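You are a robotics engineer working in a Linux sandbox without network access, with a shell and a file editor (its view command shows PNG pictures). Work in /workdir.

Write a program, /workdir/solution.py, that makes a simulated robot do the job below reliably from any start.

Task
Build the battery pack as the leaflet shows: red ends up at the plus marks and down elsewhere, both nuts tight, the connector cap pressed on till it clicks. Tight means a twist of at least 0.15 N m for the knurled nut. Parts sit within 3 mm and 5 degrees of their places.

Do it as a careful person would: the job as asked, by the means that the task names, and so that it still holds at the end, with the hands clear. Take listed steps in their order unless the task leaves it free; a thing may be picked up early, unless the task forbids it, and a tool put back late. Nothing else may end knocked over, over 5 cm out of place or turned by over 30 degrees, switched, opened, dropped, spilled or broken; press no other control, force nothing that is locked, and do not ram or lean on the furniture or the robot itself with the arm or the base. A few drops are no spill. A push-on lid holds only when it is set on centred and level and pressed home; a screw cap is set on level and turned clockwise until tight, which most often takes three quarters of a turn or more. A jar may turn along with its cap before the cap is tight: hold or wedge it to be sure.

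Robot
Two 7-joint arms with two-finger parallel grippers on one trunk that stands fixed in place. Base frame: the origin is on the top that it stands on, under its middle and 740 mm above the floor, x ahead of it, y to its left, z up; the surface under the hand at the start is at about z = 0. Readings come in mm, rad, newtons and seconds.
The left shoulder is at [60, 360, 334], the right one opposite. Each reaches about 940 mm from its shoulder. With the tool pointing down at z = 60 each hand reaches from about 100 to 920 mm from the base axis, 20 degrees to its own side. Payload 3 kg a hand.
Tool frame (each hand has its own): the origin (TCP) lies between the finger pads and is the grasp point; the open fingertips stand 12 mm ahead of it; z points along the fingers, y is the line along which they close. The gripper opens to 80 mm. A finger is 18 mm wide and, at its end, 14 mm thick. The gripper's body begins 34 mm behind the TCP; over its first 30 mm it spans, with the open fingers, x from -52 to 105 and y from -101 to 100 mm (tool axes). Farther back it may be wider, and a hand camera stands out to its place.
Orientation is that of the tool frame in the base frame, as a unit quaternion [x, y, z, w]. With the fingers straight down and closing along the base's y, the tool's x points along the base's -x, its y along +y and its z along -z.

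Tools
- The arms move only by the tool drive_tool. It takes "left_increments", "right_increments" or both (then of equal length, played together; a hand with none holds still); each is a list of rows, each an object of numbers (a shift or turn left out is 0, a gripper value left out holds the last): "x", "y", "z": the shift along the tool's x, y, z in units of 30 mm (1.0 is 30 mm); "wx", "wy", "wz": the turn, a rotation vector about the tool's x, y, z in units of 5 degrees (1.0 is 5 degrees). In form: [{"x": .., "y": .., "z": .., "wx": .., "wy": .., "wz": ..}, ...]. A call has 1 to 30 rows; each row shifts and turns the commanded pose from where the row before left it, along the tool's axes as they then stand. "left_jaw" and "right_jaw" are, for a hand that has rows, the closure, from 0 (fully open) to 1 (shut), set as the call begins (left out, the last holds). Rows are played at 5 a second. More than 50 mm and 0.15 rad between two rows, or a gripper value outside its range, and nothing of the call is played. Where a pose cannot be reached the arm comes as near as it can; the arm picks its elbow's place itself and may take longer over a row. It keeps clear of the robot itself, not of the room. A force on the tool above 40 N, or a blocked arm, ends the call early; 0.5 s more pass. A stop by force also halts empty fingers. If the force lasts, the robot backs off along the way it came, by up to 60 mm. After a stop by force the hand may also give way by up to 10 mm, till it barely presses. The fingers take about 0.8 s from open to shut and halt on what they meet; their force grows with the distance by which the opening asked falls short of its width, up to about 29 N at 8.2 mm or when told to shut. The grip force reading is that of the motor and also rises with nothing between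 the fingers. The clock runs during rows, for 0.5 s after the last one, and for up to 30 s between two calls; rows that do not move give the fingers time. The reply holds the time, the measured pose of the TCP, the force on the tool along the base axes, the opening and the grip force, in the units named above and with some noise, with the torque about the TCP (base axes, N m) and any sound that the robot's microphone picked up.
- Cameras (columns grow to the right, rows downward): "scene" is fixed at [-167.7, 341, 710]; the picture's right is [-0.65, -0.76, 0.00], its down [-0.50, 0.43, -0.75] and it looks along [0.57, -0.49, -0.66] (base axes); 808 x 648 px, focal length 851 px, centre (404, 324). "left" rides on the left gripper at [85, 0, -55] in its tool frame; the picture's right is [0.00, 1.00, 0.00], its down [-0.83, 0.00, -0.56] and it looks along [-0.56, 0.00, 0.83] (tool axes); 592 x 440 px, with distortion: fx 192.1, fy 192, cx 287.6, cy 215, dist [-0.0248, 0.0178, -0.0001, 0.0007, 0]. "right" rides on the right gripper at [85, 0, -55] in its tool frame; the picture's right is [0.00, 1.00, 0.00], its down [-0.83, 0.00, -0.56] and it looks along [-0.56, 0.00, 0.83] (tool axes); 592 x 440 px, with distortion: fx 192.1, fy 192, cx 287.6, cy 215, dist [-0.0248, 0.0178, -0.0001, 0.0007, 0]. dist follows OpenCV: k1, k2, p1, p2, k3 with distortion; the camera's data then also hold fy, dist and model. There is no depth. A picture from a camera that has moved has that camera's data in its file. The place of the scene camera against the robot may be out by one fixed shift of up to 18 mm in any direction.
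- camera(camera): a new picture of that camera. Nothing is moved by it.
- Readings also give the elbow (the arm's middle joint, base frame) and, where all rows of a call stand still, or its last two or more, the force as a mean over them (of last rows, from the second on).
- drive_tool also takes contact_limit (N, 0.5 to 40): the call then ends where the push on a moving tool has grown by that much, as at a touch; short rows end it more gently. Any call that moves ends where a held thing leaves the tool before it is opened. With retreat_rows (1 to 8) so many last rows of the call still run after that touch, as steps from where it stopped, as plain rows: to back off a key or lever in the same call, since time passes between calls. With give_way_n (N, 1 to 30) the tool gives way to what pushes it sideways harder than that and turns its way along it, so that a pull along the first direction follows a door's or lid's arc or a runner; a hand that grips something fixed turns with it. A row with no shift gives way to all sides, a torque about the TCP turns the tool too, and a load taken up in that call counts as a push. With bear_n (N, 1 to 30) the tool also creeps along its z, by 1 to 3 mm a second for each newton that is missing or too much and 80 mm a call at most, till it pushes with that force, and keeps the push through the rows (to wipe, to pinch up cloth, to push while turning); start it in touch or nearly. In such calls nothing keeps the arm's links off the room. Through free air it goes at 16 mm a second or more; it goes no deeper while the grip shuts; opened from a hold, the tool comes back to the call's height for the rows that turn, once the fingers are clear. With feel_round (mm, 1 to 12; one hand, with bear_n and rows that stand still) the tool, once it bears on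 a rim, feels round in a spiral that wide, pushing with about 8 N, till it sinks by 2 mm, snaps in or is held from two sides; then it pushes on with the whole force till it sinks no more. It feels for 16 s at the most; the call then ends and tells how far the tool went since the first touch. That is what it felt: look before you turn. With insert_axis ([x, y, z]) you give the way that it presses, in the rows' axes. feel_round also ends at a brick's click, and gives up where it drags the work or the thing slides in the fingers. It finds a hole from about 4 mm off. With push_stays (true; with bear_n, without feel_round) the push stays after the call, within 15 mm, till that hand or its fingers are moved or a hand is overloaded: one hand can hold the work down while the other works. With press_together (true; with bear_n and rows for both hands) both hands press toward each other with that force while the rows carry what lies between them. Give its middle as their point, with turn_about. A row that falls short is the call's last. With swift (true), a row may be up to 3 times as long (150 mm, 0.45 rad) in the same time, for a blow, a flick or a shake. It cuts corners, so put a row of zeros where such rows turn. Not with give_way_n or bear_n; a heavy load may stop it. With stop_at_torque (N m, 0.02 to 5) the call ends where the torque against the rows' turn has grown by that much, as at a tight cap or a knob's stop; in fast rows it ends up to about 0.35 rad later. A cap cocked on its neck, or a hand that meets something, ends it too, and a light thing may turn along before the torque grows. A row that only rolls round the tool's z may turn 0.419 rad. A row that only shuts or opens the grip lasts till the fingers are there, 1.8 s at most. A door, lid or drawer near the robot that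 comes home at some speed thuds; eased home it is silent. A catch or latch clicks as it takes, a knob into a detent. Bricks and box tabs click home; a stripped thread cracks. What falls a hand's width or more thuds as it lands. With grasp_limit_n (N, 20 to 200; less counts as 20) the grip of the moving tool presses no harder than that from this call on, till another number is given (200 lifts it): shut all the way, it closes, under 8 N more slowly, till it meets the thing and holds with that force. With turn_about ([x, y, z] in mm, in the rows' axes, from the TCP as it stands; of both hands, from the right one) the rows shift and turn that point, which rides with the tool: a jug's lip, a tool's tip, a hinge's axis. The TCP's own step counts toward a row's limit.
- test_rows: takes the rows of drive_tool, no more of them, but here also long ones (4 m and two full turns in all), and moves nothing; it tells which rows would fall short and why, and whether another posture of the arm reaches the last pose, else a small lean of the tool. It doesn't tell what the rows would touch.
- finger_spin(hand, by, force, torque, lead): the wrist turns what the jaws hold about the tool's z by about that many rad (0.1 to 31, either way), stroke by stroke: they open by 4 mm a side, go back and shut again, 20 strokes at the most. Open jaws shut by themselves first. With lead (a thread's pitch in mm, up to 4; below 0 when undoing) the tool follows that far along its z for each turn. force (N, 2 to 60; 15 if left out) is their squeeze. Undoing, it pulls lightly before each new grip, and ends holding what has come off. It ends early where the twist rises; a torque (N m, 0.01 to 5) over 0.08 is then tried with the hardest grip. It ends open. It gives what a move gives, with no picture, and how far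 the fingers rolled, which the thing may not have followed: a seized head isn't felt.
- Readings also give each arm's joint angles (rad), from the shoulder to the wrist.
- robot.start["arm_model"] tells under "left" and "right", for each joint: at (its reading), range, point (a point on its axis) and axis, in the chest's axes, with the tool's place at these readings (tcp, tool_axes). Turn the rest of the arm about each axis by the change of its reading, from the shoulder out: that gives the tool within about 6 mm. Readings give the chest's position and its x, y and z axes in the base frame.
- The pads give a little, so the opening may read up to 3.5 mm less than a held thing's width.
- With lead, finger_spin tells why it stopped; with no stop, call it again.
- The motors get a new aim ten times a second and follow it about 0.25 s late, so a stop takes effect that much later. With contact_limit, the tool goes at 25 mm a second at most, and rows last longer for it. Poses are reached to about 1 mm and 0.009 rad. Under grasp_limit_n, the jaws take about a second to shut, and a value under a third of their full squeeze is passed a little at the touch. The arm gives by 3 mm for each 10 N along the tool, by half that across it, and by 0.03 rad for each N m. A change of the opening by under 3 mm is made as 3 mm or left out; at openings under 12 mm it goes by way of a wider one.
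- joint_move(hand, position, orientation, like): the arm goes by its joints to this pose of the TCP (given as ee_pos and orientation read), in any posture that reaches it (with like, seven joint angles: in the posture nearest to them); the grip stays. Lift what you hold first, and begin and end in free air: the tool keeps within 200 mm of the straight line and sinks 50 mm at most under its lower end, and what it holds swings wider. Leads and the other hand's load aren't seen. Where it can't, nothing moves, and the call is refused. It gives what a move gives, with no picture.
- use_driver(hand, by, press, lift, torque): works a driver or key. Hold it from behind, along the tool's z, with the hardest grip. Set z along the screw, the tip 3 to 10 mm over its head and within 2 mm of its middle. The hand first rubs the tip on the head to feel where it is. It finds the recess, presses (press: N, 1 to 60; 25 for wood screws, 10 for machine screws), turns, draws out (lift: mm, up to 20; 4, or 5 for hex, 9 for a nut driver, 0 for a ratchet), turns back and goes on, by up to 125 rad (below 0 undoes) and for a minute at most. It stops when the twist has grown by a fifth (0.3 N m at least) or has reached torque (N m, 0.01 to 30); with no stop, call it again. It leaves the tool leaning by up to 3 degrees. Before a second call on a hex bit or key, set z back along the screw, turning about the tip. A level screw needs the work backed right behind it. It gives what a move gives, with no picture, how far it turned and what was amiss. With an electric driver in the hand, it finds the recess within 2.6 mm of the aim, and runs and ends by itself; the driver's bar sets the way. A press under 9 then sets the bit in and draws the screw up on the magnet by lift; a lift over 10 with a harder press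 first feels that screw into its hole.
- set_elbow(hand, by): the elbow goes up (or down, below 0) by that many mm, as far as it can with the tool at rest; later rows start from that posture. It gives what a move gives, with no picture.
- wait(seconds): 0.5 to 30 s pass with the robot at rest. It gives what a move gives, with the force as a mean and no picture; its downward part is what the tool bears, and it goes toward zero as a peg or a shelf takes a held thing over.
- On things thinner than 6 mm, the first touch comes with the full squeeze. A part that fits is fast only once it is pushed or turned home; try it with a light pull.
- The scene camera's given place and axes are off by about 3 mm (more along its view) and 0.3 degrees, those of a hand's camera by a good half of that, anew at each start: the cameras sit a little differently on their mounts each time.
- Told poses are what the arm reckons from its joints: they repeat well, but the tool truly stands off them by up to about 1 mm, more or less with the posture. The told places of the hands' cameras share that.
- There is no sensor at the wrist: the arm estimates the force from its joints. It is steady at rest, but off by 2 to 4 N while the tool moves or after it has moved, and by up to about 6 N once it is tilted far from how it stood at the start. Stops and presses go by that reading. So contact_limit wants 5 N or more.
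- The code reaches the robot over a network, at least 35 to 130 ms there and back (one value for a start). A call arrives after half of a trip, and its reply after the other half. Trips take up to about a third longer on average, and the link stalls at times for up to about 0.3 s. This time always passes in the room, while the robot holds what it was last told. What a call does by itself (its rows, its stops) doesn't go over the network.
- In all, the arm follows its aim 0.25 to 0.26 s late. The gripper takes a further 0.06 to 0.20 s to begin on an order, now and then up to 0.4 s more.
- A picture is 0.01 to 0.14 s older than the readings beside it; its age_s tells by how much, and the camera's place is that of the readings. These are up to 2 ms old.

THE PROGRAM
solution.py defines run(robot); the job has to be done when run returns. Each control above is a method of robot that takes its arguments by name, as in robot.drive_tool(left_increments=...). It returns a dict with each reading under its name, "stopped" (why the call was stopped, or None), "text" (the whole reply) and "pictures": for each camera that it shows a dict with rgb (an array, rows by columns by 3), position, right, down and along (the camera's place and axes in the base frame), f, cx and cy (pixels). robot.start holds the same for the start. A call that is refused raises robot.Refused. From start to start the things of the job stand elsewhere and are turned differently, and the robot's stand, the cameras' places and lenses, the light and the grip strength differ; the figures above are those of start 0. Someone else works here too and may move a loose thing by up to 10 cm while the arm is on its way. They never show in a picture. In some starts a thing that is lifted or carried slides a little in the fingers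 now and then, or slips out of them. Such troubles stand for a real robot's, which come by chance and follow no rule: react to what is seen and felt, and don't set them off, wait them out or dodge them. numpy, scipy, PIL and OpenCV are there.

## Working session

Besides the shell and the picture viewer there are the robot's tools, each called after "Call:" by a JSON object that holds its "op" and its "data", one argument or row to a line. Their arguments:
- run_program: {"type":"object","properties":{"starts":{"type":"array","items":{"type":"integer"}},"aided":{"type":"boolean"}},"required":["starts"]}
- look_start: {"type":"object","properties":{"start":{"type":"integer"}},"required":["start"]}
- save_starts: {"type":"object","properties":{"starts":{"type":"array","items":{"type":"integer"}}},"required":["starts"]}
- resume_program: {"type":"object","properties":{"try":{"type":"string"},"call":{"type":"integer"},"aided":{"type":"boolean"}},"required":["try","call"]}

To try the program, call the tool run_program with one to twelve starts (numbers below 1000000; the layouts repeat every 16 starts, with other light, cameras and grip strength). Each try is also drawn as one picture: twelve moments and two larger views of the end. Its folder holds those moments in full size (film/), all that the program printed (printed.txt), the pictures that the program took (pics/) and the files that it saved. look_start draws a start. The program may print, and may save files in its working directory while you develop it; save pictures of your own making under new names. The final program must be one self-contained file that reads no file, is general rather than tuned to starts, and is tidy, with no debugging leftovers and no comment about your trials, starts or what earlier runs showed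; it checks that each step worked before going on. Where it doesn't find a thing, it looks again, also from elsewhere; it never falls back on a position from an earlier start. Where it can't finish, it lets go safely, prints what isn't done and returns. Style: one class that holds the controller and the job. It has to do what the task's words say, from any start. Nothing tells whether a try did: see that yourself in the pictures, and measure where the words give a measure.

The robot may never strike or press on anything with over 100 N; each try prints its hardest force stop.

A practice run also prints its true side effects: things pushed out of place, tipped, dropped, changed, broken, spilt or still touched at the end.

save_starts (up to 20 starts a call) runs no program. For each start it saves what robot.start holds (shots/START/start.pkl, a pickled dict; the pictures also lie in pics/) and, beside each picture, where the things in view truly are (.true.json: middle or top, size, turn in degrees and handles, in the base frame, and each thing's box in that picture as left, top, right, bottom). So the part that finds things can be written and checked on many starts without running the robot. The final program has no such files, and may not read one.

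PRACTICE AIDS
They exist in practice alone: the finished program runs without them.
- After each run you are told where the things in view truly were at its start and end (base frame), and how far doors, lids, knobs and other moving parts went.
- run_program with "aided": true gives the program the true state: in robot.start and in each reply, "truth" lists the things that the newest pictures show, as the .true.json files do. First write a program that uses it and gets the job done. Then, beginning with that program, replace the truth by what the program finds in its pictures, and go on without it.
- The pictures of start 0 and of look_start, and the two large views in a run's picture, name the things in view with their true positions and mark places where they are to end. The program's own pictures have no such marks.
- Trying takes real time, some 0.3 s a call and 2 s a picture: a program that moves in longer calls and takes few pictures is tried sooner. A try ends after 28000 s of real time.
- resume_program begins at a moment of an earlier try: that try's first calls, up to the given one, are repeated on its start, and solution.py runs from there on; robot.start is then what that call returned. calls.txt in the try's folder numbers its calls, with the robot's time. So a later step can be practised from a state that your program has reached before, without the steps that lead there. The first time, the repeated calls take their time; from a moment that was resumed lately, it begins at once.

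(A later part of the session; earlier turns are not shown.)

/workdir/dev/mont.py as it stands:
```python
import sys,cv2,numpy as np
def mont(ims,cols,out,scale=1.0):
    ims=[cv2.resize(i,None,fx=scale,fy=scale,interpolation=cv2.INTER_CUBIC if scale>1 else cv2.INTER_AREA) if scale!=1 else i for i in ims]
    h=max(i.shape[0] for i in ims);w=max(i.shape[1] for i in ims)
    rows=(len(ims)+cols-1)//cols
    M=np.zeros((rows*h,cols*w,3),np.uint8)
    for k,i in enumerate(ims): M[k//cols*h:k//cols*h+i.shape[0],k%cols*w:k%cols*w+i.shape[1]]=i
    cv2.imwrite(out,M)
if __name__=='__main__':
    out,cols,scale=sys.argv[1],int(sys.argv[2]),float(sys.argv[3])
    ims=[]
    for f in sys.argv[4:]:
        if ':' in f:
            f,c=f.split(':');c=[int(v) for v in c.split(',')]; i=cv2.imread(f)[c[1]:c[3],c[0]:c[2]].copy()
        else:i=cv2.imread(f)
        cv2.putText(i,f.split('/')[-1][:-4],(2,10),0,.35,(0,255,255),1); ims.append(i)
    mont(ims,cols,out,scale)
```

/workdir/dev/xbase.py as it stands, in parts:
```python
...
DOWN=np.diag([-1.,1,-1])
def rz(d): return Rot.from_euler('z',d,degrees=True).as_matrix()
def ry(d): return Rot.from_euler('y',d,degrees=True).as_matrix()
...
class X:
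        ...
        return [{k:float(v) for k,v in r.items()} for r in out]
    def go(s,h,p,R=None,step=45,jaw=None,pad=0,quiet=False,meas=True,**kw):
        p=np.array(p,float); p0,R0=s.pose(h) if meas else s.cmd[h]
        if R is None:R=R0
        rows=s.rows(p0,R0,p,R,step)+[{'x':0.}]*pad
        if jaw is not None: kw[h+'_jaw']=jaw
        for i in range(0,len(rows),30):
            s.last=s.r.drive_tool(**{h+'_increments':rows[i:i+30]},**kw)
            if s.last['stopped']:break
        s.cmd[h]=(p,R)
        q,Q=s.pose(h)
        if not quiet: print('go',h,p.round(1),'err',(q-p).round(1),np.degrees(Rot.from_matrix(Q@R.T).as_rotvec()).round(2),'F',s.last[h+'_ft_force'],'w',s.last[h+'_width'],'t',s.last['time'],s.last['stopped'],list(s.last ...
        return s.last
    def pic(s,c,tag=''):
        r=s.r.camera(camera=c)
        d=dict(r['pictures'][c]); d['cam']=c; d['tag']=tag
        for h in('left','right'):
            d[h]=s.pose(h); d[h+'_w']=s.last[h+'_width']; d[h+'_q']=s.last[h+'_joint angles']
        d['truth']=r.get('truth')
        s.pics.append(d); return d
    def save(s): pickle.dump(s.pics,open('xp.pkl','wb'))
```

View /workdir/v/a.png

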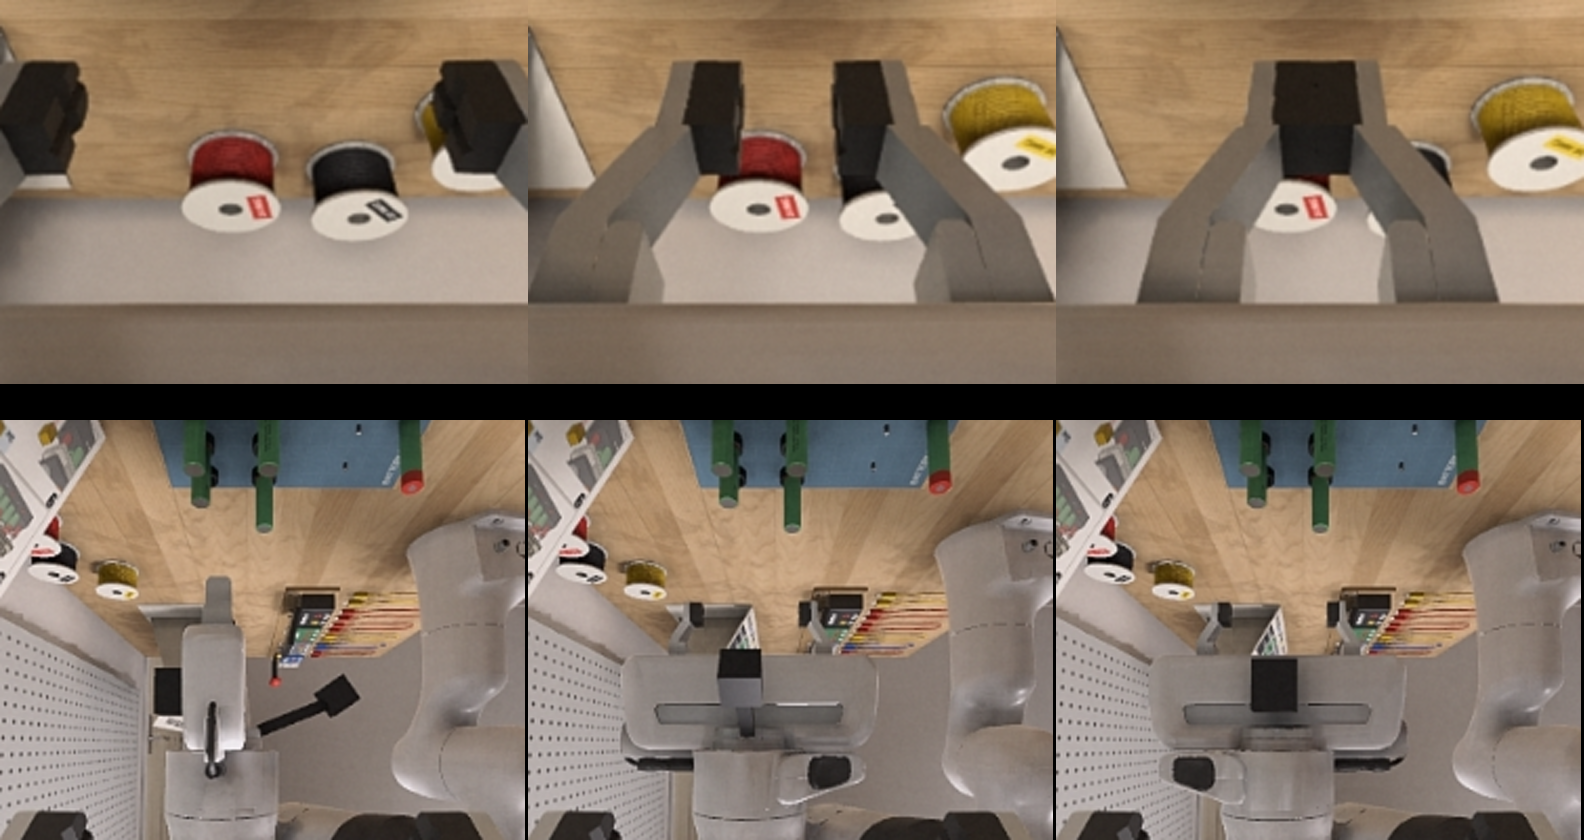

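```bash
cd /workdir; cat > dev/geo.py <<'EOF'
import numpy as np,cv2,pickle,sys
sys.path.insert(0,'/workdir/dev')
from mont import mont
np.set_printoptions(precision=2,suppress=True,linewidth=200)
def proj(p,P):
    d=np.asarray(P,float)-p['position']
    z=d@p['along']; x=d@p['right']/z; y=d@p['down']/z
    if 'dist' in p:
        k1,k2,p1,p2,k3=p['dist']; r=x*x+y*y; g=1+r*(k1+r*(k2+r*k3))
        x,y=x*g+2*p1*x*y+p2*(r+2*x*x),y*g+p1*(r+2*y*y)+2*p2*x*y
    return np.stack([p['f']*x+p['cx'],p.get('fy',p['f'])*y+p['cy']],-1)
def ortho(p,o,a,b,ra,rb,s=4,grid=10,gain=1):
    o,a,b=map(lambda v:np.array(v,float),(o,a,b))
    A,B=np.meshgrid(np.arange(ra[0],ra[1],1/s),np.arange(rb[0],rb[1],1/s))
    uv=proj(p,o+A[...,None]*a+B[...,None]*b).astype(np.float32)
    im=cv2.remap(p['rgb'][:,:,::-1].copy(),uv[...,0],uv[...,1],cv2.INTER_CUBIC)
    if gain!=1: im=(255*(im/255.)**(1/gain)).astype(np.uint8)
    if grid:
        ov=im.copy()
        for v in range(-1000,1000,grid):
            if ra[0]<=v<ra[1]: cv2.line(ov,(int((v-ra[0])*s),0),(int((v-ra[0])*s),9999),(0,255,255),1); cv2.putText(im,str(v),(int((v-ra[0])*s)+1,9),0,.3,(255,0,255),1)
            if rb[0]<=v<rb[1]: cv2.line(ov,(0,int((v-rb[0])*s)),(9999,int((v-rb[0])*s)),(0,255,255),1); cv2.putText(im,str(v),(0,int((v-rb[0])*s)-1),0,.3,(255,0,255),1)
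        im=cv2.addWeighted(im,.75,ov,.25,0)
    return im
EOF
python3 -c "
import sys;sys.path.insert(0,'dev')
from geo import *
P=pickle.load(open('runs/003_start7/xp.pkl','rb'))
o,R=P[7]['left']
a=ortho(P[7],o,R[:,0],R[:,2],(-80,130),(-170,30),3.5,10)
o,R=P[9]['left']
b=ortho(P[9],o-R[:,0]*45,R[:,1],R[:,2],(-110,110),(-170,30),3.5,10)
mont([a,b],2,'v/a.png')
for k in (7,8,9):print(P[k]['left'][1].T@(P[k]['position']-P[k]['left'][0]))
"
```

```text
Traceback (most recent call last):
  File "<string>", line 6, in <module>
    a=ortho(P[7],o,R[:,0],R[:,2],(-80,130),(-170,30),3.5,10)
  File "/workdir/dev/geo.py", line 15, in ortho
    uv=proj(p,o+A[...,None]*a+B[...,None]*b).astype(np.float32)
       ~~~~^^^^^^^^^^^^^^^^^^^^^^^^^^^^^^^^^
  File "/workdir/dev/geo.py", line 7, in proj
    z=d@p['along']; x=d@p['right']/z; y=d@p['down']/z
                      ~^~~~~~~~~~~
ValueError: setting an array element with a sequence. The requested array has an inhomogeneous shape after 2 dimensions. The detected shape was (2, 3) + inhomogeneous part.
```

View /workdir/v/a.png

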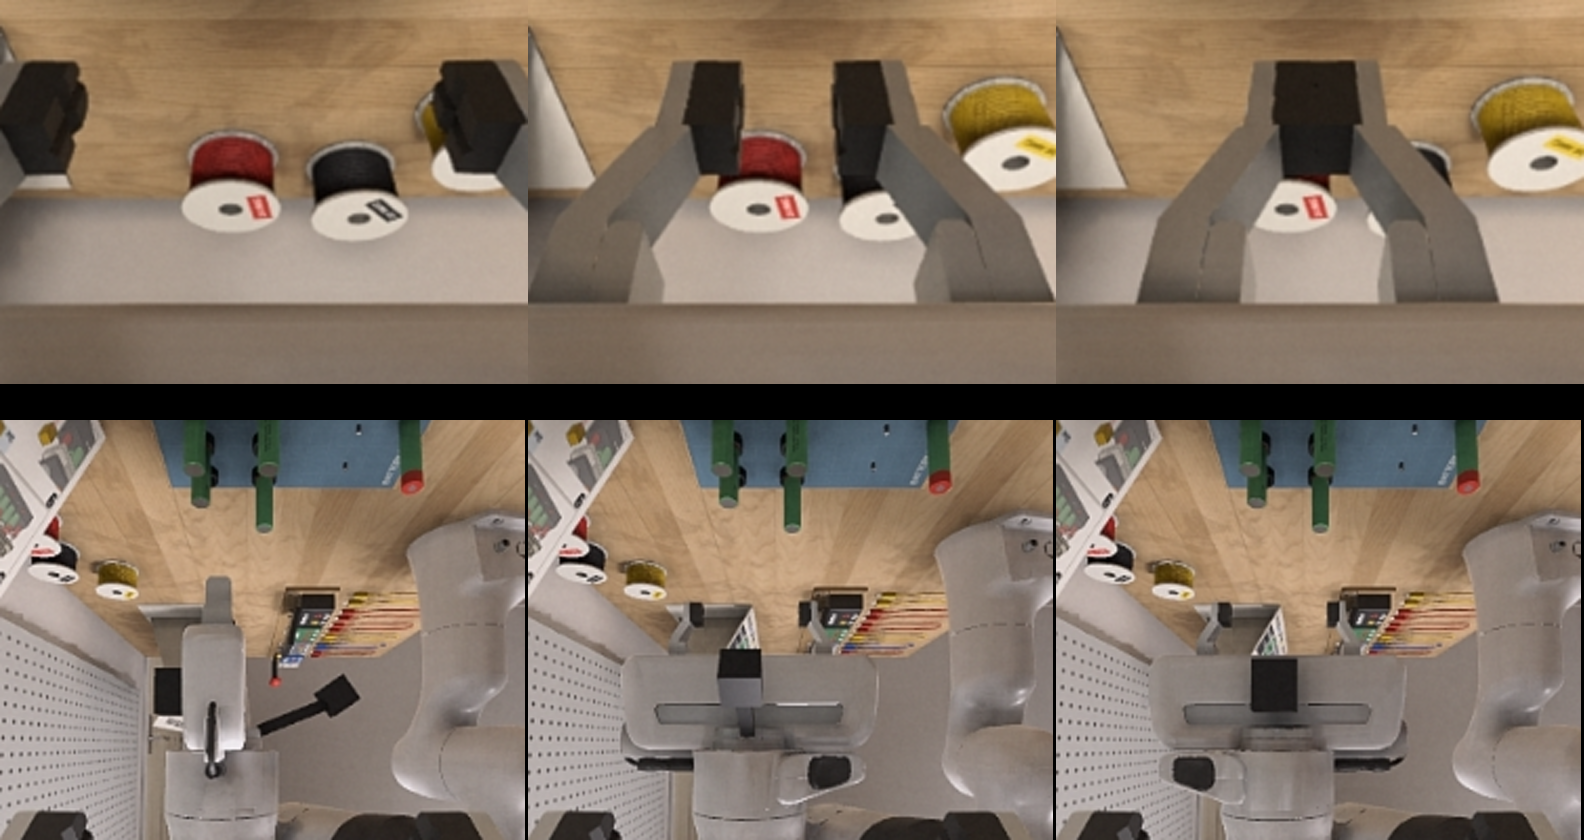

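```bash
cd /workdir; sed -i "s/d\[h\]=s.pose(h);/d[h+'_pose']=s.pose(h);/" dev/xbase.py; cat >> dev/geo.py <<'EOF'
def load(f):
    P=pickle.load(open(f,'rb'))
    for p in P:
        if isinstance(p['right'],tuple):
            p['left_pose']=p['left'];p['right_pose']=p['right'];p['right']=np.cross(p['down'],p['along'])
    return P
EOF
python3 -c "
import sys;sys.path.insert(0,'dev')
from geo import *
P=load('runs/003_start7/xp.pkl')
o,R=P[7]['left_pose']
a=ortho(P[7],o,R[:,0],R[:,2],(-80,130),(-170,30),3.5,10)
o,R=P[9]['left_pose']
b=ortho(P[9],o-R[:,0]*45,R[:,1],R[:,2],(-110,110),(-170,30),3.5,10)
mont([a,b],2,'v/a.png')
for k in (7,8,9):print(P[k]['left_pose'][1].T@(P[k]['position']-P[k]['left_pose'][0]))
"
```

```text
[  20.  -328.5 -102.4]
[ 328.66   19.18 -102.26]
[-328.57  -19.78 -101.51]
```

View /workdir/v/a.png

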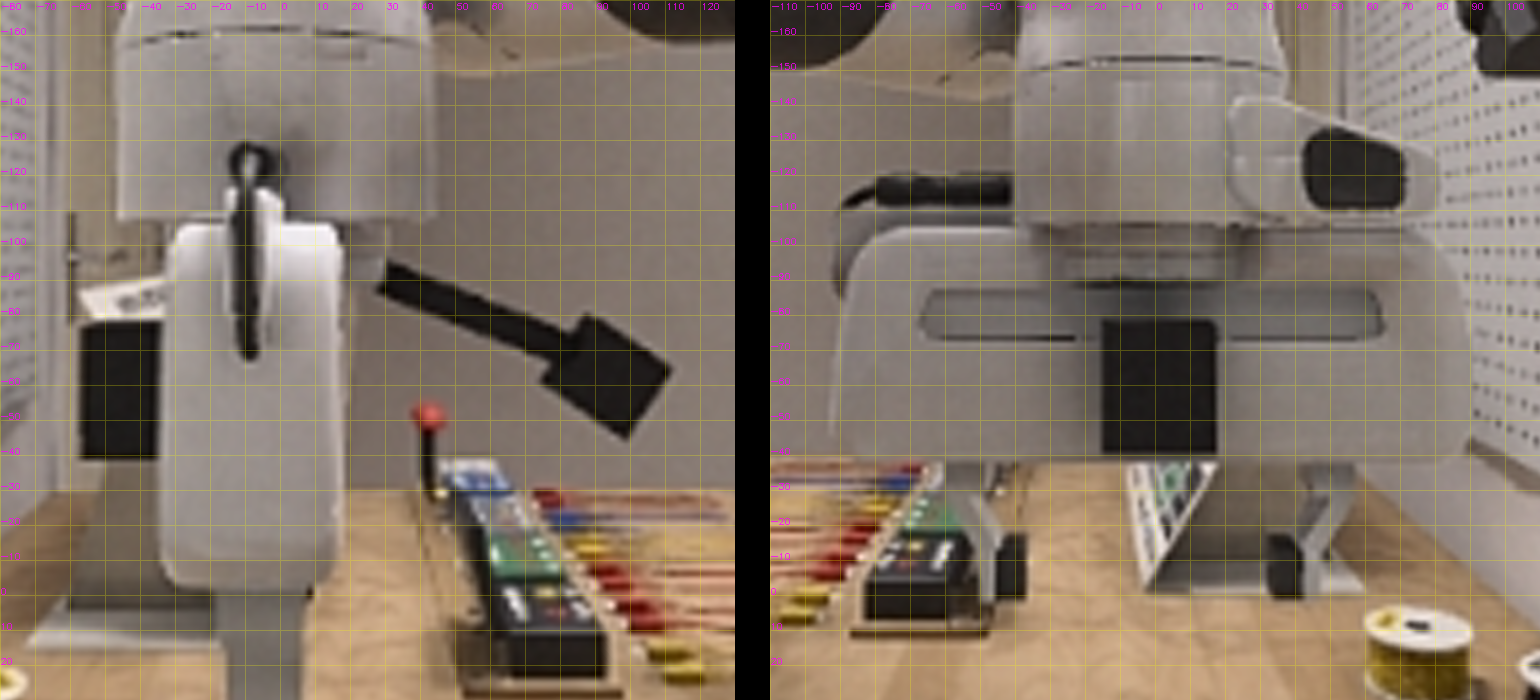

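```bash
cd /workdir; python3 -c "
import sys;sys.path.insert(0,'dev')
from geo import *
P=load('runs/002_start0/xp.pkl')
for i,p in enumerate(P):print(i,p['cam'],p['position'],end='; ')
ims=[]
for k,z in ((2,40),(3,40),(5,40),(18,40)):
    ims.append(ortho(P[k],(340,-60,z),(0,-1,0),(-1,0,0),(-90,110),(-45,45),4,10,1.6))
ims.append(ortho(P[3],(314,-60,0),(0,-1,0),(0,0,-1),(-90,110),(-80,10),4,10,1.6))
S=pickle.load(open('shots/0/start.pkl','rb'))['pictures']['scene']
ims.append(ortho(S,(340,-60,0),(0,-1,0),(0,0,-1),(-90,110),(-120,-10),4,10,1.6))
mont(ims,2,'v/a.png')
"
```

```text
0 left [316.8  79.1 343.5]; 1 left [316.  -60.6 342.3]; 2 left [326.2 -59.4 229.2]; 3 left [244.6 -59.1 179.7]; 4 left [273.2   7.4 180.7]; 5 left [339.8  35.3 180.7]; 6 left [ 266.5 -121.2  180.2]; 7 left [159.5 149.4 117. ]; 8 left [218.2  58.2 128. ]; 9 left [211.8 -10.7 128.9]; 10 right [ 365.3 -279.7  224.1]; 11 right [ 335.8 -303.9  140.7]; 12 right [ 414.6 -383.6  139.6]; 13 right [ 395.  -304.   142.5]; 14 right [ 271.  -272.6  132.7]; 15 right [ 344.6 -345.8  130.6]; 16 right [ 240.7 -269.7  128.1]; 17 right [ 341.3 -208.4  155.7]; 18 right [ 272.2 -169.7  155.2]; 19 right [ 207.9 -261.7  156.6]; 20 right [ 191.9 -216.3  133. ]; 21 scene [-167.7  341.   710. ]; 
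```

View /workdir/v/a.png

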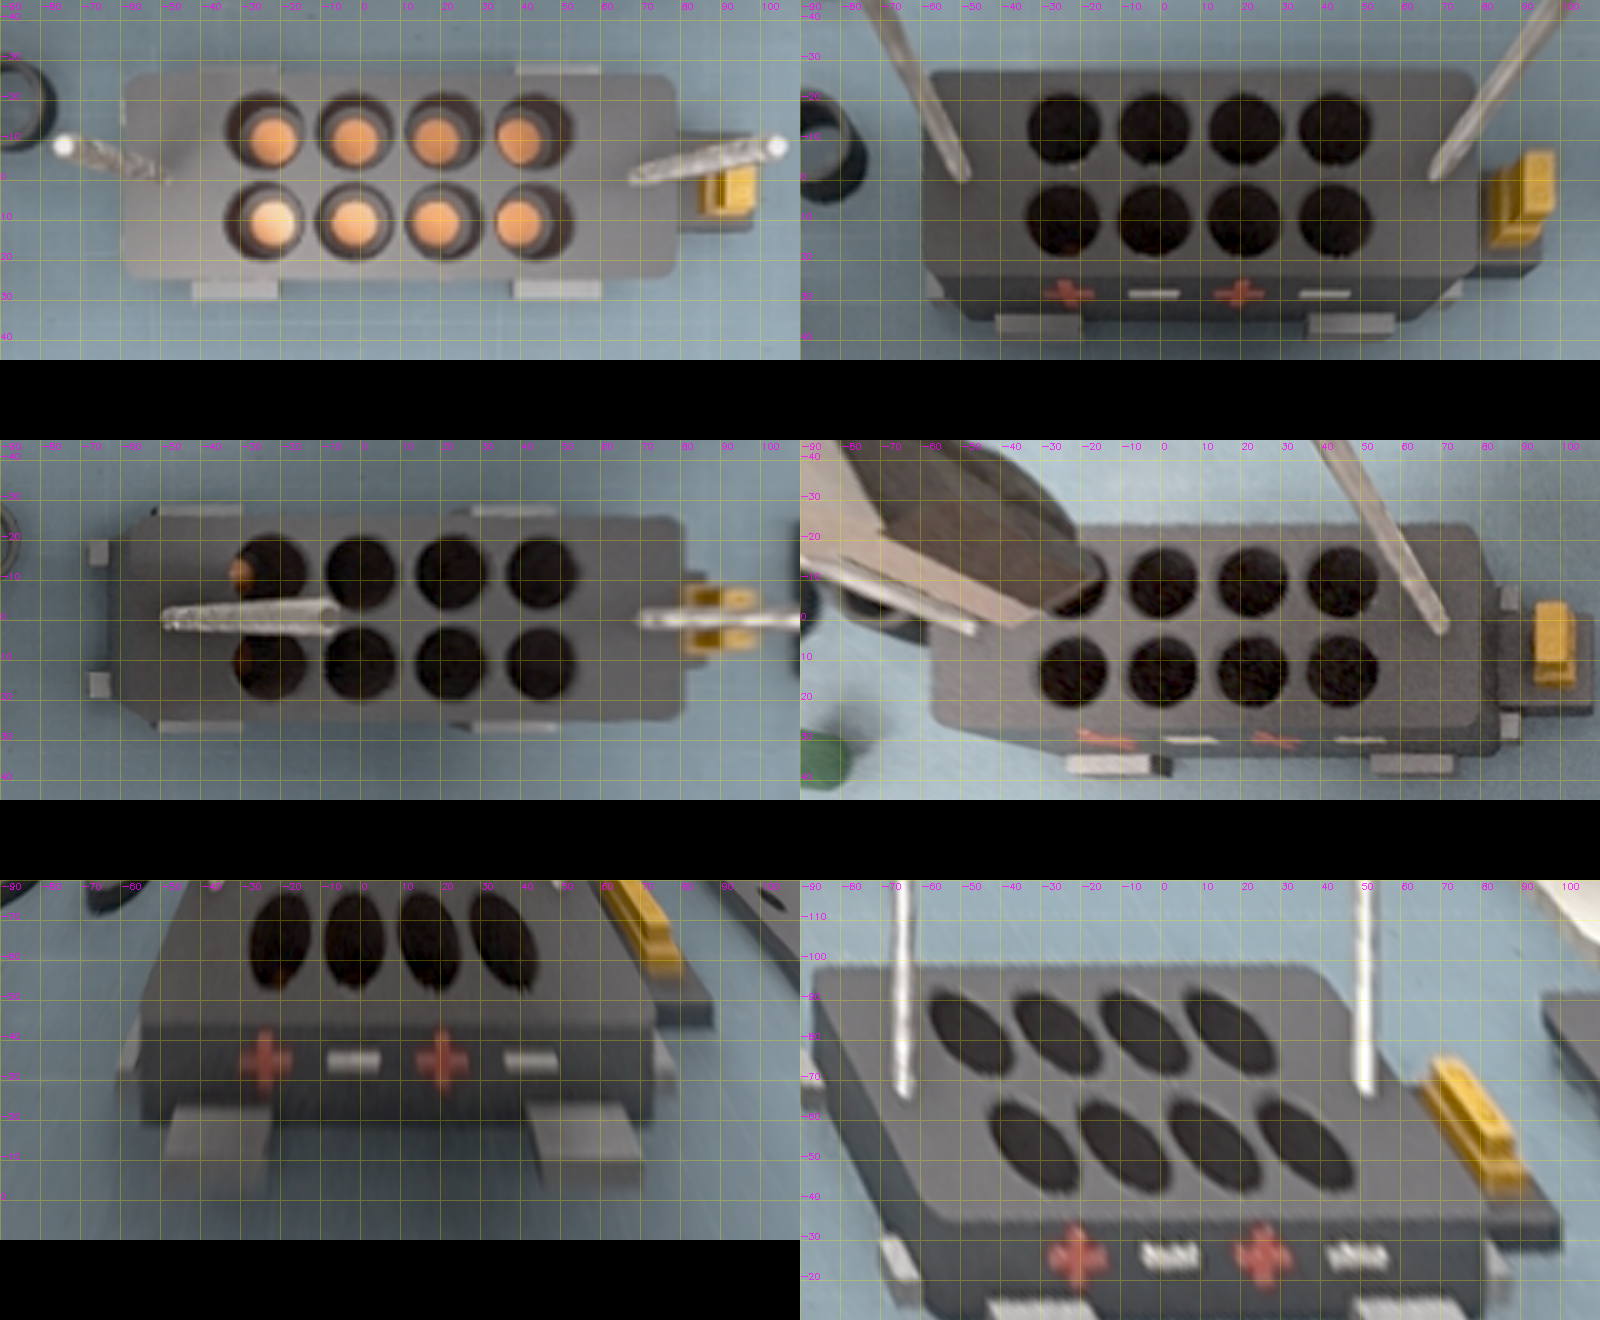

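```bash
cd /workdir; cat > dev/fitgeo.py <<'EOF'
"""Free-parameter edge fit for measuring the parts."""
from geo import *
from scipy.spatial.transform import Rotation as Rot
def circ(c,r,n=24):
    a=np.arange(n)*2*np.pi/n
    return np.c_[c[0]+r*np.cos(a),c[1]+r*np.sin(a),np.full(n,c[2])],np.c_[-np.sin(a),np.cos(a),0*a]
def seg(a,b,n=10,m=.1):
    a,b=np.array(a,float),np.array(b,float);t=np.linspace(m,1-m,n)[:,None]
    return a+t*(b-a),np.tile((b-a)/np.linalg.norm(b-a),(n,1))
def rect(c,hx,hy,n=8,m=.15):
    x,y,z=c;q=[(x-hx,y-hy,z),(x+hx,y-hy,z),(x+hx,y+hy,z),(x-hx,y+hy,z)]
    return [seg(q[i],q[(i+1)%4],n,m) for i in range(4)]
def sil(c,r,z0,z1,eye,n=10):
    d=eye[:2]-np.array(c[:2]);L=np.linalg.norm(d);a=np.arctan2(d[1],d[0]);b=np.arccos(min(1,r/L))
    return [seg((c[0]+r*np.cos(a+s*b),c[1]+r*np.sin(a+s*b),z0),(c[0]+r*np.cos(a+s*b),c[1]+r*np.sin(a+s*b),z1),n) for s in(1,-1)]
def T(x,y,z,yaw):
    M=np.eye(4);M[:3,:3]=Rot.from_euler('z',yaw,degrees=True).as_matrix();M[:3,3]=x,y,z;return M
def corrected(p,cal):
    q=dict(p);A=np.c_[p['right'],p['down'],p['along']]
    q['position']=p['position']+A@cal[:3];B=A@Rot.from_rotvec(np.radians(cal[3:6])).as_matrix()
    q['right'],q['down'],q['along']=B.T
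    return q
def search(p,uv,n,rng):
    if 'lin' not in p: p['lin']=cv2.GaussianBlur(p['rgb'].astype(np.float32),(0,0),.5)
    s=np.arange(-rng-1,rng+1.01,.25);t=np.c_[-n[:,1],n[:,0]]
    pr=0
    for k in(-1,0,1):
        g=(uv[:,None]+s[None,:,None]*n[:,None]+k*t[:,None]).astype(np.float32)
        pr=pr+cv2.remap(p['lin'],g[...,0],g[...,1],cv2.INTER_CUBIC)/3
    G=np.linalg.norm(pr[:,4:]-pr[:,:-4],axis=2);s=s[2:-2]
    W=G*np.exp(-.5*(s/rng)**2);pk=(G[:,1:-1]>=G[:,2:])&(G[:,1:-1]>G[:,:-2])
    i=np.argmax(W[:,1:-1]*pk,1)+1;r=np.arange(len(i));a,b,c=G[r,i-1],G[r,i],G[r,i+1]
    off=s[i]+.25*np.clip(.5*(a-c)/np.minimum(a-2*b+c,-1e-6),-1,1)
    return off,b*pk[r,i-1]
def fit(obs,par,free,prior={},rngs=(4,3,2,2,1.5,1.5,1.5),half=-.5):
    """obs: list of (picture, model function(par, eye) -> pose, edges)"""
    par=dict(par);p0=dict(par)
    def pts(par,p,fn):
        cal=np.array([par.get(p['cam'][0]+k,0.) for k in('x','y','z','rx','ry','rz')])
        if 'id' in p: cal=cal+np.array([par.get('v%d'%p['id']+k,0.) for k in('x','y','z','rx','ry','rz')])
        q=corrected(p,cal);M=fn(par,None)
        E=fn(par,(q['position']-M[:3,3])@M[:3,:3])
        P=np.vstack([e[0] for e in E])@M[:3,:3].T+M[:3,3];D=np.vstack([e[1] for e in E])@M[:3,:3].T
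        uv=proj(q,P);return uv+half,proj(q,P+.1*D)-uv
    for rng in rngs:
        J=[];R=[];W=[];keep=[]
        for p,fn in obs:
            uv,t=pts(par,p,fn);t/=np.linalg.norm(t,axis=1)[:,None];n=np.c_[t[:,1],-t[:,0]]
            off,g=search(p,uv,n,rng)
            w=np.clip(g/25,0,1)**2*(np.clip(1-(off/rng)**2,0,1))**2/(1+(off/(rng/4))**2)
            J.append(np.stack([((pts({**par,k:par.get(k,0.)+.01},p,fn)[0]-uv)*n).sum(1)/.01 for k in free],1));R.append(off);W.append(w);keep.append((p,uv,n,off,w))
        J,R,W=np.vstack(J),np.hstack(R),np.hstack(W)/.3**2
        pw=np.array([1/prior.get(k,5.)**2 for k in free]);d0=np.array([p0.get(k,0.)-par.get(k,0.) for k in free])
        H=J.T@(J*W[:,None])+np.diag(pw);d=np.linalg.solve(H,J.T@(W*R)+pw*d0)
        for k,v in zip(free,d):par[k]=par.get(k,0.)+v
    sd=np.sqrt(np.diag(np.linalg.inv(H)))
    print('rms %.2f'%np.sqrt((W*R*R).sum()/W.sum()),' '.join('%s=%.2f(%.2f)'%(k,par[k],s) for k,s in zip(free,sd) if k[0]!='v'))
    return par,keep
def draw(keep,size=400,gain=1.5):
    out=[]
    for p,uv,n,off,w in keep:
        c=(uv.max(0)+uv.min(0))/2;s=size/((uv.max(0)-uv.min(0)).max()+14)
        M=np.array([[s,0,size/2-s*c[0]],[0,s,size/2-s*c[1]]])
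        im=cv2.warpAffine(p['rgb'][:,:,::-1].copy(),M,(size,size),flags=cv2.INTER_CUBIC);im=(255*(im/255.)**(1/gain)).astype(np.uint8)
        for u,k in zip(uv,w):cv2.circle(im,tuple(np.round((M@np.r_[u,1])*16).astype(int)),16,(0,255,0) if k>.3 else (0,0,255),-1,cv2.LINE_AA,4)
        out.append(im)
    return out
EOF
cat > dev/g1.py <<'EOF'
from fitgeo import *
P=load('/workdir/runs/002_start0/xp.pkl')
def base(q,eye):
    if eye is None:return T(q['bx'],q['by'],q['bz'],q['byaw'])
    E=[circ(((i-1.5)*q['px'],(j-.5)*q['py'],0),q['hr']) for i in range(4) for j in range(2)]
    E+=rect((0,0,0),q['hx'],q['hy'])
    for s in(1,-1):
        E+=sil((s*q['rodx'],0),q['rodr'],3,55,eye)
        E.append(circ((s*q['rodx'],0,q['rodh']),q['rodr'],12))
    return E
par=dict(bx=340,by=-70,bz=39.5,byaw=-90,px=22.5,py=22.5,hr=9.4,hx=70,hy=26,rodx=58,rodr=2.5,rodh=64)
cal=[c+k for c in 'lr' for k in('x','y','z','rx','ry','rz')]
pr={k:(.17 if len(k)==3 else 1.7) for k in cal}
for half in(0,-.5):
    q,keep=fit([(P[k],base) for k in(0,1,2,3,4,5,6,17,18)],par,list(par)+cal,pr,rngs=(4,4,3,3,2,2,1.5,1.5,1.5),half=half)
mont(draw(keep[2:8],520),3,'/workdir/v/a.png')
EOF
cd dev; python3 g1.py
```

```text
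rms 0.24 bx=340.17(0.02) by=-70.27(0.02) bz=39.95(0.09) byaw=-89.89(0.03) px=23.03(0.02) py=23.02(0.03) hr=9.42(0.01) hx=70.10(0.06) hy=26.40(0.05) rodx=59.88(0.05) rodr=2.49(0.02) rodh=64.19(0.07) lx=-0.75(0.05) ly=-1.15(0.11) lz=-3.10(0.15) lrx=-0.01(0.02) lry=0.13(0.02) lrz=-0.15(0.02) rx=-0.83(0.13) ry=0.11(0.17) rz=-2.77(0.15) rrx=-0.43(0.05) rry=-0.05(0.04) rrz=0.05(0.03)
rms 0.24 bx=340.18(0.02) by=-70.29(0.02) bz=39.97(0.09) byaw=-89.89(0.03) px=23.03(0.02) py=23.02(0.03) hr=9.43(0.01) hx=70.13(0.06) hy=26.40(0.05) rodx=59.90(0.05) rodr=2.49(0.02) rodh=64.09(0.07) lx=-0.86(0.05) ly=-1.20(0.11) lz=-3.08(0.15) lrx=0.12(0.02) lry=0.03(0.02) lrz=-0.13(0.02) rx=-1.00(0.13) ry=-0.08(0.16) rz=-2.87(0.15) rrx=-0.34(0.05) rry=-0.13(0.04) rrz=0.08(0.03)
```

View /workdir/v/a.png

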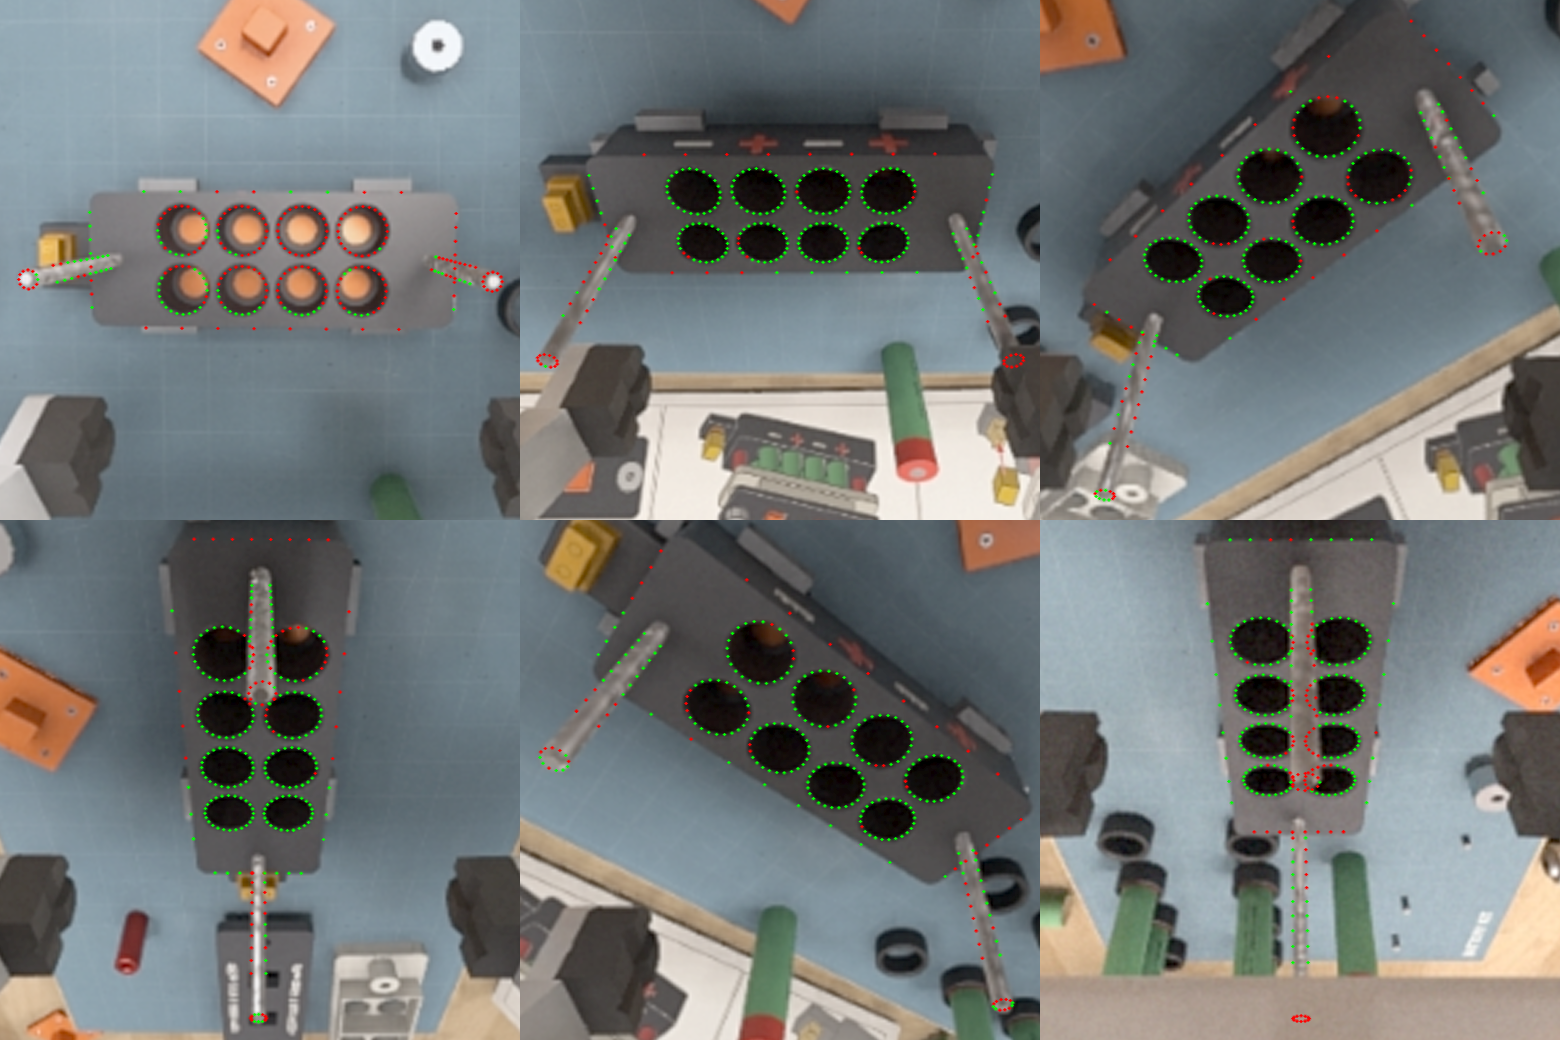

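```bash
cd /workdir; cat >> dev/geo.py <<'EOF'
def back(p,u,v,z):
    x,y=(u-p['cx'])/p['f'],(v-p['cy'])/p.get('fy',p['f'])
    if 'dist' in p: x,y=cv2.undistortPoints(np.array([[[x,y]]],float),np.eye(3),p['dist'])[0,0]
    d=p['right']*x+p['down']*y+p['along'];return p['position']+d*(z-p['position'][2])/d[2]
EOF
python3 -c "
import sys;sys.path.insert(0,'dev')
from geo import *
ims=[]
for s,(u,v) in {0:(546,441),1:(496,350),2:(459,377),3:(471,363),4:(466,365),5:(467,400),6:(446,337),7:(238,440),8:(468,432),9:(446,388),10:(451,532),11:(435,377),12:(460,373),13:(419,409),14:(457,381),15:(451,482)}.items():
    S=pickle.load(open(f'shots/{s}/start.pkl','rb'))['pictures']['scene']
    c=back(S,u,v,22);print(s,c,end=';')
    ims.append(ortho(S,c,(0,-1,0),(-1,0,0),(-25,25),(-25,25),4,10))
mont(ims,8,'v/a.png')
"
```

```text
0 [ 190.74 -165.58   22.  ];1 [ 233.53 -158.88   22.  ];2 [154.25 -69.66  22.  ];3 [ 262.08 -158.14   22.  ];4 [ 228.86 -149.2    22.  ];5 [ 228.76 -121.25   22.  ];6 [ 268.19 -183.16   22.  ];7 [ 298.51 -101.61   22.  ];8 [ 181.29 -110.75   22.  ];9 [ 240.85 -156.07   22.  ];10 [ 193.39 -108.22   22.  ];11 [155.5  -48.92  22.  ];12 [234.18 -57.82  22.  ];13 [222.44 -86.71  22.  ];14 [212.33 -96.11  22.  ];15 [ 200.98 -137.45   22.  ];
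```

View /workdir/v/a.png

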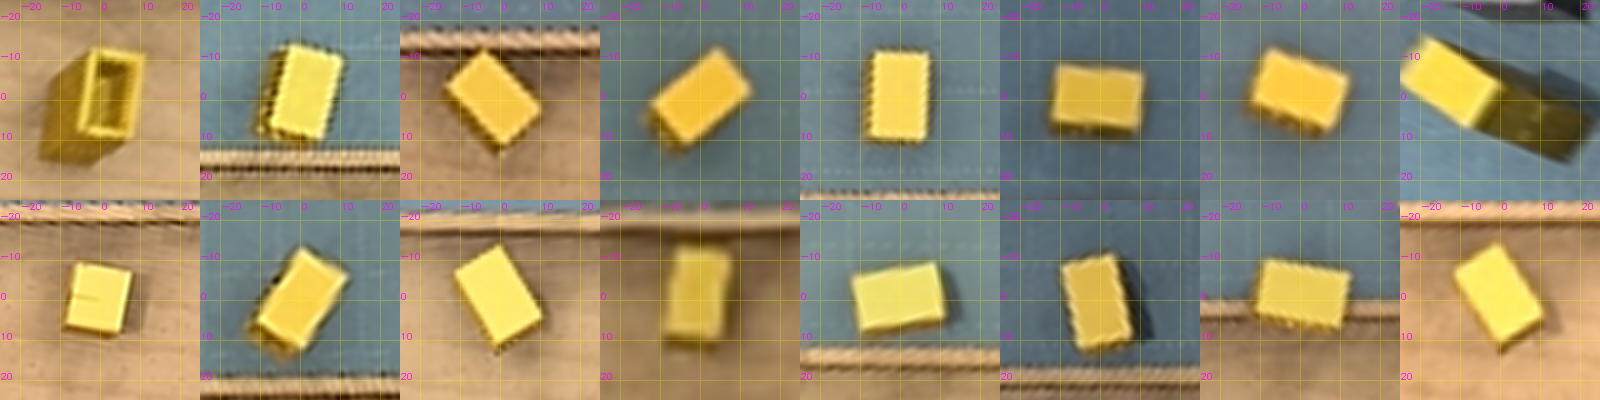

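```bash
cd /workdir; sed -i "s/quiet=False,meas=True/quiet=False,meas=False/" dev/xbase.py; cat >> dev/xbase.py <<'EOF'
    def jaw(s,h,w,n=1,**kw):
        s.last=s.r.drive_tool(**{h+'_increments':[{'x':0.}]*n,h+'_jaw':float(1-w/80)},**kw)
        print('jaw',h,w,s.last[h+'_width'],s.last[h+'_grasp_force'],s.last[h+'_ft_force'],s.last['stopped'])
    def view(s,h,tgt,dist,yaw,tilt,tag=''):
        R=rz(yaw)@ry(tilt)@DOWN
        al=R@np.array([-.5625,0,.8268]); cam=np.array(tgt)-al*dist
        s.go(h,cam-R@np.array([85,0,-55]),R,pad=2); s.pic(h,tag)
EOF
cat dev/xbase.py > solution.py; cat >> solution.py <<'EOF'
def run(robot):
    sys.stdout=open('log.txt','w',buffering=1)
    x=X(robot)
    L,Rr='left','right'
    x.go(L,[400,250,300],DOWN); x.go(Rr,[400,-250,300],DOWN)
    x.view(L,[380,-100,290],190,-90,-50,'obs')
    items=[('collar',(430,-268,27),90,70),('cover',(344,-272,27),90,70),('bridge',(267,-51,29),53,40),('cap',(263,-158,27),38,45),('nut',(276,26,28),90,45),('sleeve',(220,-198,40),60,40)]
    for name,p,yaw,w in items:
        R=rz(yaw)@DOWN;p=np.array(p,float)
        x.go(Rr,[380,-200,230],rz(90)@DOWN)
        if name in('nut','bridge'): x.go(L,[400,250,300])
        x.go(Rr,[p[0],p[1],130],R,jaw=1-w/80)
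        x.go(Rr,p+[0,0,35],R,pad=2); x.pic(Rr,name+' pre')
        x.go(Rr,p,R,step=10,pad=2); x.pic(Rr,name+' at')
        x.jaw(Rr,0); x.pic(Rr,name+' shut')
        x.go(Rr,[p[0],p[1],140],R,step=25); x.pic(Rr,name+' up')
        x.go(Rr,[380,-200,230],rz(90)@DOWN)
        x.view(L,[380,-100,290],130 if name in('collar','cover') else 115,-90,-50,'obs')
        x.pics.pop()
        for t,yw in((0,90),(0,30),(-45,90),(-85,90)):
            x.go(Rr,[380,-110,290],rz(yw)@ry(t)@DOWN,pad=2); x.pic(L,name+' show')
        x.go(Rr,[380,-200,230],rz(90)@DOWN)
        if name in('nut','bridge'): x.go(L,[400,250,300])
        x.go(Rr,[p[0],p[1],130],R)
        x.go(Rr,p+[0,0,10],R); x.go(Rr,p+[0,0,.5],R,step=4); x.jaw(Rr,w)
        x.go(Rr,[p[0],p[1],130],R)
    x.save()
EOF
```

```text
(no output)
```

Call:
{"op": "run_program", "data": {
  "starts": [3]
}}

```text
start 3: the program ran to its end; ended at 208 s after 170 calls; force stops 4, the hardest at 48 N; side effects: none; picture: runs/004_start3/film.png
truly, at the start (base frame, mm): lithium cell middle [362.0, 178.0, 47.0], turned -90.0 degrees; lithium cell middle [242.0, 135.0, 47.0], turned -154.0 degrees; lithium cell middle [423.0, -155.0, 47.0], turned 75.0 degrees; lithium cell middle [424.0, 132.0, 47.0], turned 120.0 degrees; lithium cell middle [362.0, 86.0, 47.0], turned -170.0 degrees; lithium cell middle [424.0, 86.0, 47.0], turned -100.0 degrees; lithium cell middle [454.0, -105.0, 47.0], turned -4.0 degrees; lithium cell middle [436.0, -6.0, 47.0], turned -149.0 degrees; rod sleeve middle [232.0, 57.0, 29.0], turned -116.0 degrees; contact bridge middle [267.0, -51.0, 22.0], turned 143.0 degrees; rod sleeve middle [220.0, -198.0, 29.0], turned -142.0 degrees; contact bridge middle [218.0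, -357.0, 19.0], turned 152.0 degrees; cell collar middle [430.0, -268.0, 24.0], turned -90.0 degrees; pack cover middle [344.0, -272.0, 25.0], turned -90.0 degrees; knurled nut middle [276.0, 26.0, 21.0], turned 96.0 degrees; knurled nut middle [195.0, -24.0, 7.0], turned 16.0 degrees
truly, at the end (base frame, mm): lithium cell middle [362.0, 178.0, 47.0], turned -90.0 degrees; lithium cell middle [242.0, 135.0, 47.0], turned -154.0 degrees; lithium cell middle [423.0, -155.0, 47.0], turned 75.0 degrees; lithium cell middle [424.0, 132.0, 47.0], turned 120.0 degrees; lithium cell middle [362.0, 86.0, 47.0], turned -170.0 degrees; lithium cell middle [424.0, 86.0, 47.0], turned -100.0 degrees; lithium cell middle [454.0, -105.0, 47.0], turned -4.0 degrees; lithium cell middle [436.0, -6.0, 47.0], turned -149.0 degrees; rod sleeve middle [232.0, 57.0, 29.0], turned -116.0 degrees; contact bridge middle [267.0, -51.0, 22.0], turned 143.0 degrees; rod sleeve middle [220.0, -198.0, 29.0], turned -142.0 degrees; contact bridge middle [218.0, -357.0, 19.0], turned 152.0 degrees; cell collar middle [483.0, -248.0, 21.0], turned -73.0 degrees; pack cover middle [344.0, -272.0, 25.0], turned -90.0 degrees; knurled nut middle [276.0, 26.0, 21.0], turned 96.0 degrees; knurled nut middle [195.0, -24.0, 7.0], turned 16.0 degrees
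```

```bash
cd /workdir; R=runs/004_start3; grep -v None $R/log.txt | cut -c1-260; grep jaw $R/log.txt | cut -c1-60; python3 -c "
import sys;sys.path.insert(0,'dev')
from geo import *
P=load('$R/xp.pkl')
ims=[]
for p in P:
    if 'show' in p['tag']:
        o,R=p['right_pose'];u=proj(p,o+R[:,2]*5);h=100 if p['tag'][:2]=='co' else 50
        im=cv2.getRectSubPix(p['rgb'][:,:,::-1].copy(),(2*h,int(1.3*h)),tuple(u));im=cv2.resize(im,(400,260),interpolation=cv2.INTER_CUBIC)[::-1,::-1]
        ims.append((255*(im/255.)**.7).astype(np.uint8))
mont(ims,4,'v/a.png')
"
```

```text
go right [ 380. -110.  290.] err [-6.4 -8.1 -2.1] [ 1.5  -1.15 18.52] F [0.5, -3.7, 0.2] w 51.6 t 24.0 stopped in row 8 (left hand): the force on the tool passed its limit at 48 N (the readings are from after the stop) (hand on the other arm); the commanded po
go right [ 430. -268.   37.] err [47.5 22.8 10.3] [ 2.04 -0.9  18.48] F [0.8, 1.0, 0.5] w 51.6 t 34.4 stopped in row 3 (right hand): the force on the tool passed its limit at 40 N (the readings are from after the stop); the commanded pose is now the measured o
go right [ 344. -272.   27.] err [53.7 -3.9 13.7] [ 1.95 -0.49 18.23] F [1.9, 0.5, 6.3] w 69.5 t 43.8 stopped in row 6 (right hand): the force on the tool passed its limit at 40 N (the readings are from after the stop); the commanded pose is now the measured o
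go right [267. -51.  29.] err [-11.7 -40.4  41.9] [ 2.01 -1.19 18.51] F [0.7, 0.4, 1.6] w 39.7 t 75.6 stopped in row 4 (right hand): the force on the tool passed its limit at 40 N (the readings are from after the stop); the commanded pose is now the measured o
jaw right 0 51.6 35.2 [1.0, 1.8, 2.3] None
jaw right 70 69.6 0.2 [0.7, 0.9, 2.0] None
jaw right 0 0.0 20.1 [0.4, 1.0, 0.8] None
jaw right 70 69.7 0.0 [1.6, 1.3, 1.7] None
jaw right 0 0.0 27.1 [0.8, 0.1, 1.5] None
jaw right 40 40.0 0.0 [0.2, 2.1, 1.7] None
jaw right 0 0.0 25.0 [0.5, 2.3, 1.9] None
jaw right 45 45.0 0.1 [0.9, 1.3, 2.0] None
jaw right 0 0.0 24.8 [0.8, 2.1, 2.3] None
jaw right 45 45.1 0.0 [0.3, 1.4, 1.5] None
jaw right 0 0.0 26.6 [0.1, 1.4, 0.3] None
jaw right 40 40.0 0.0 [0.3, 0.2, 2.5] None
```

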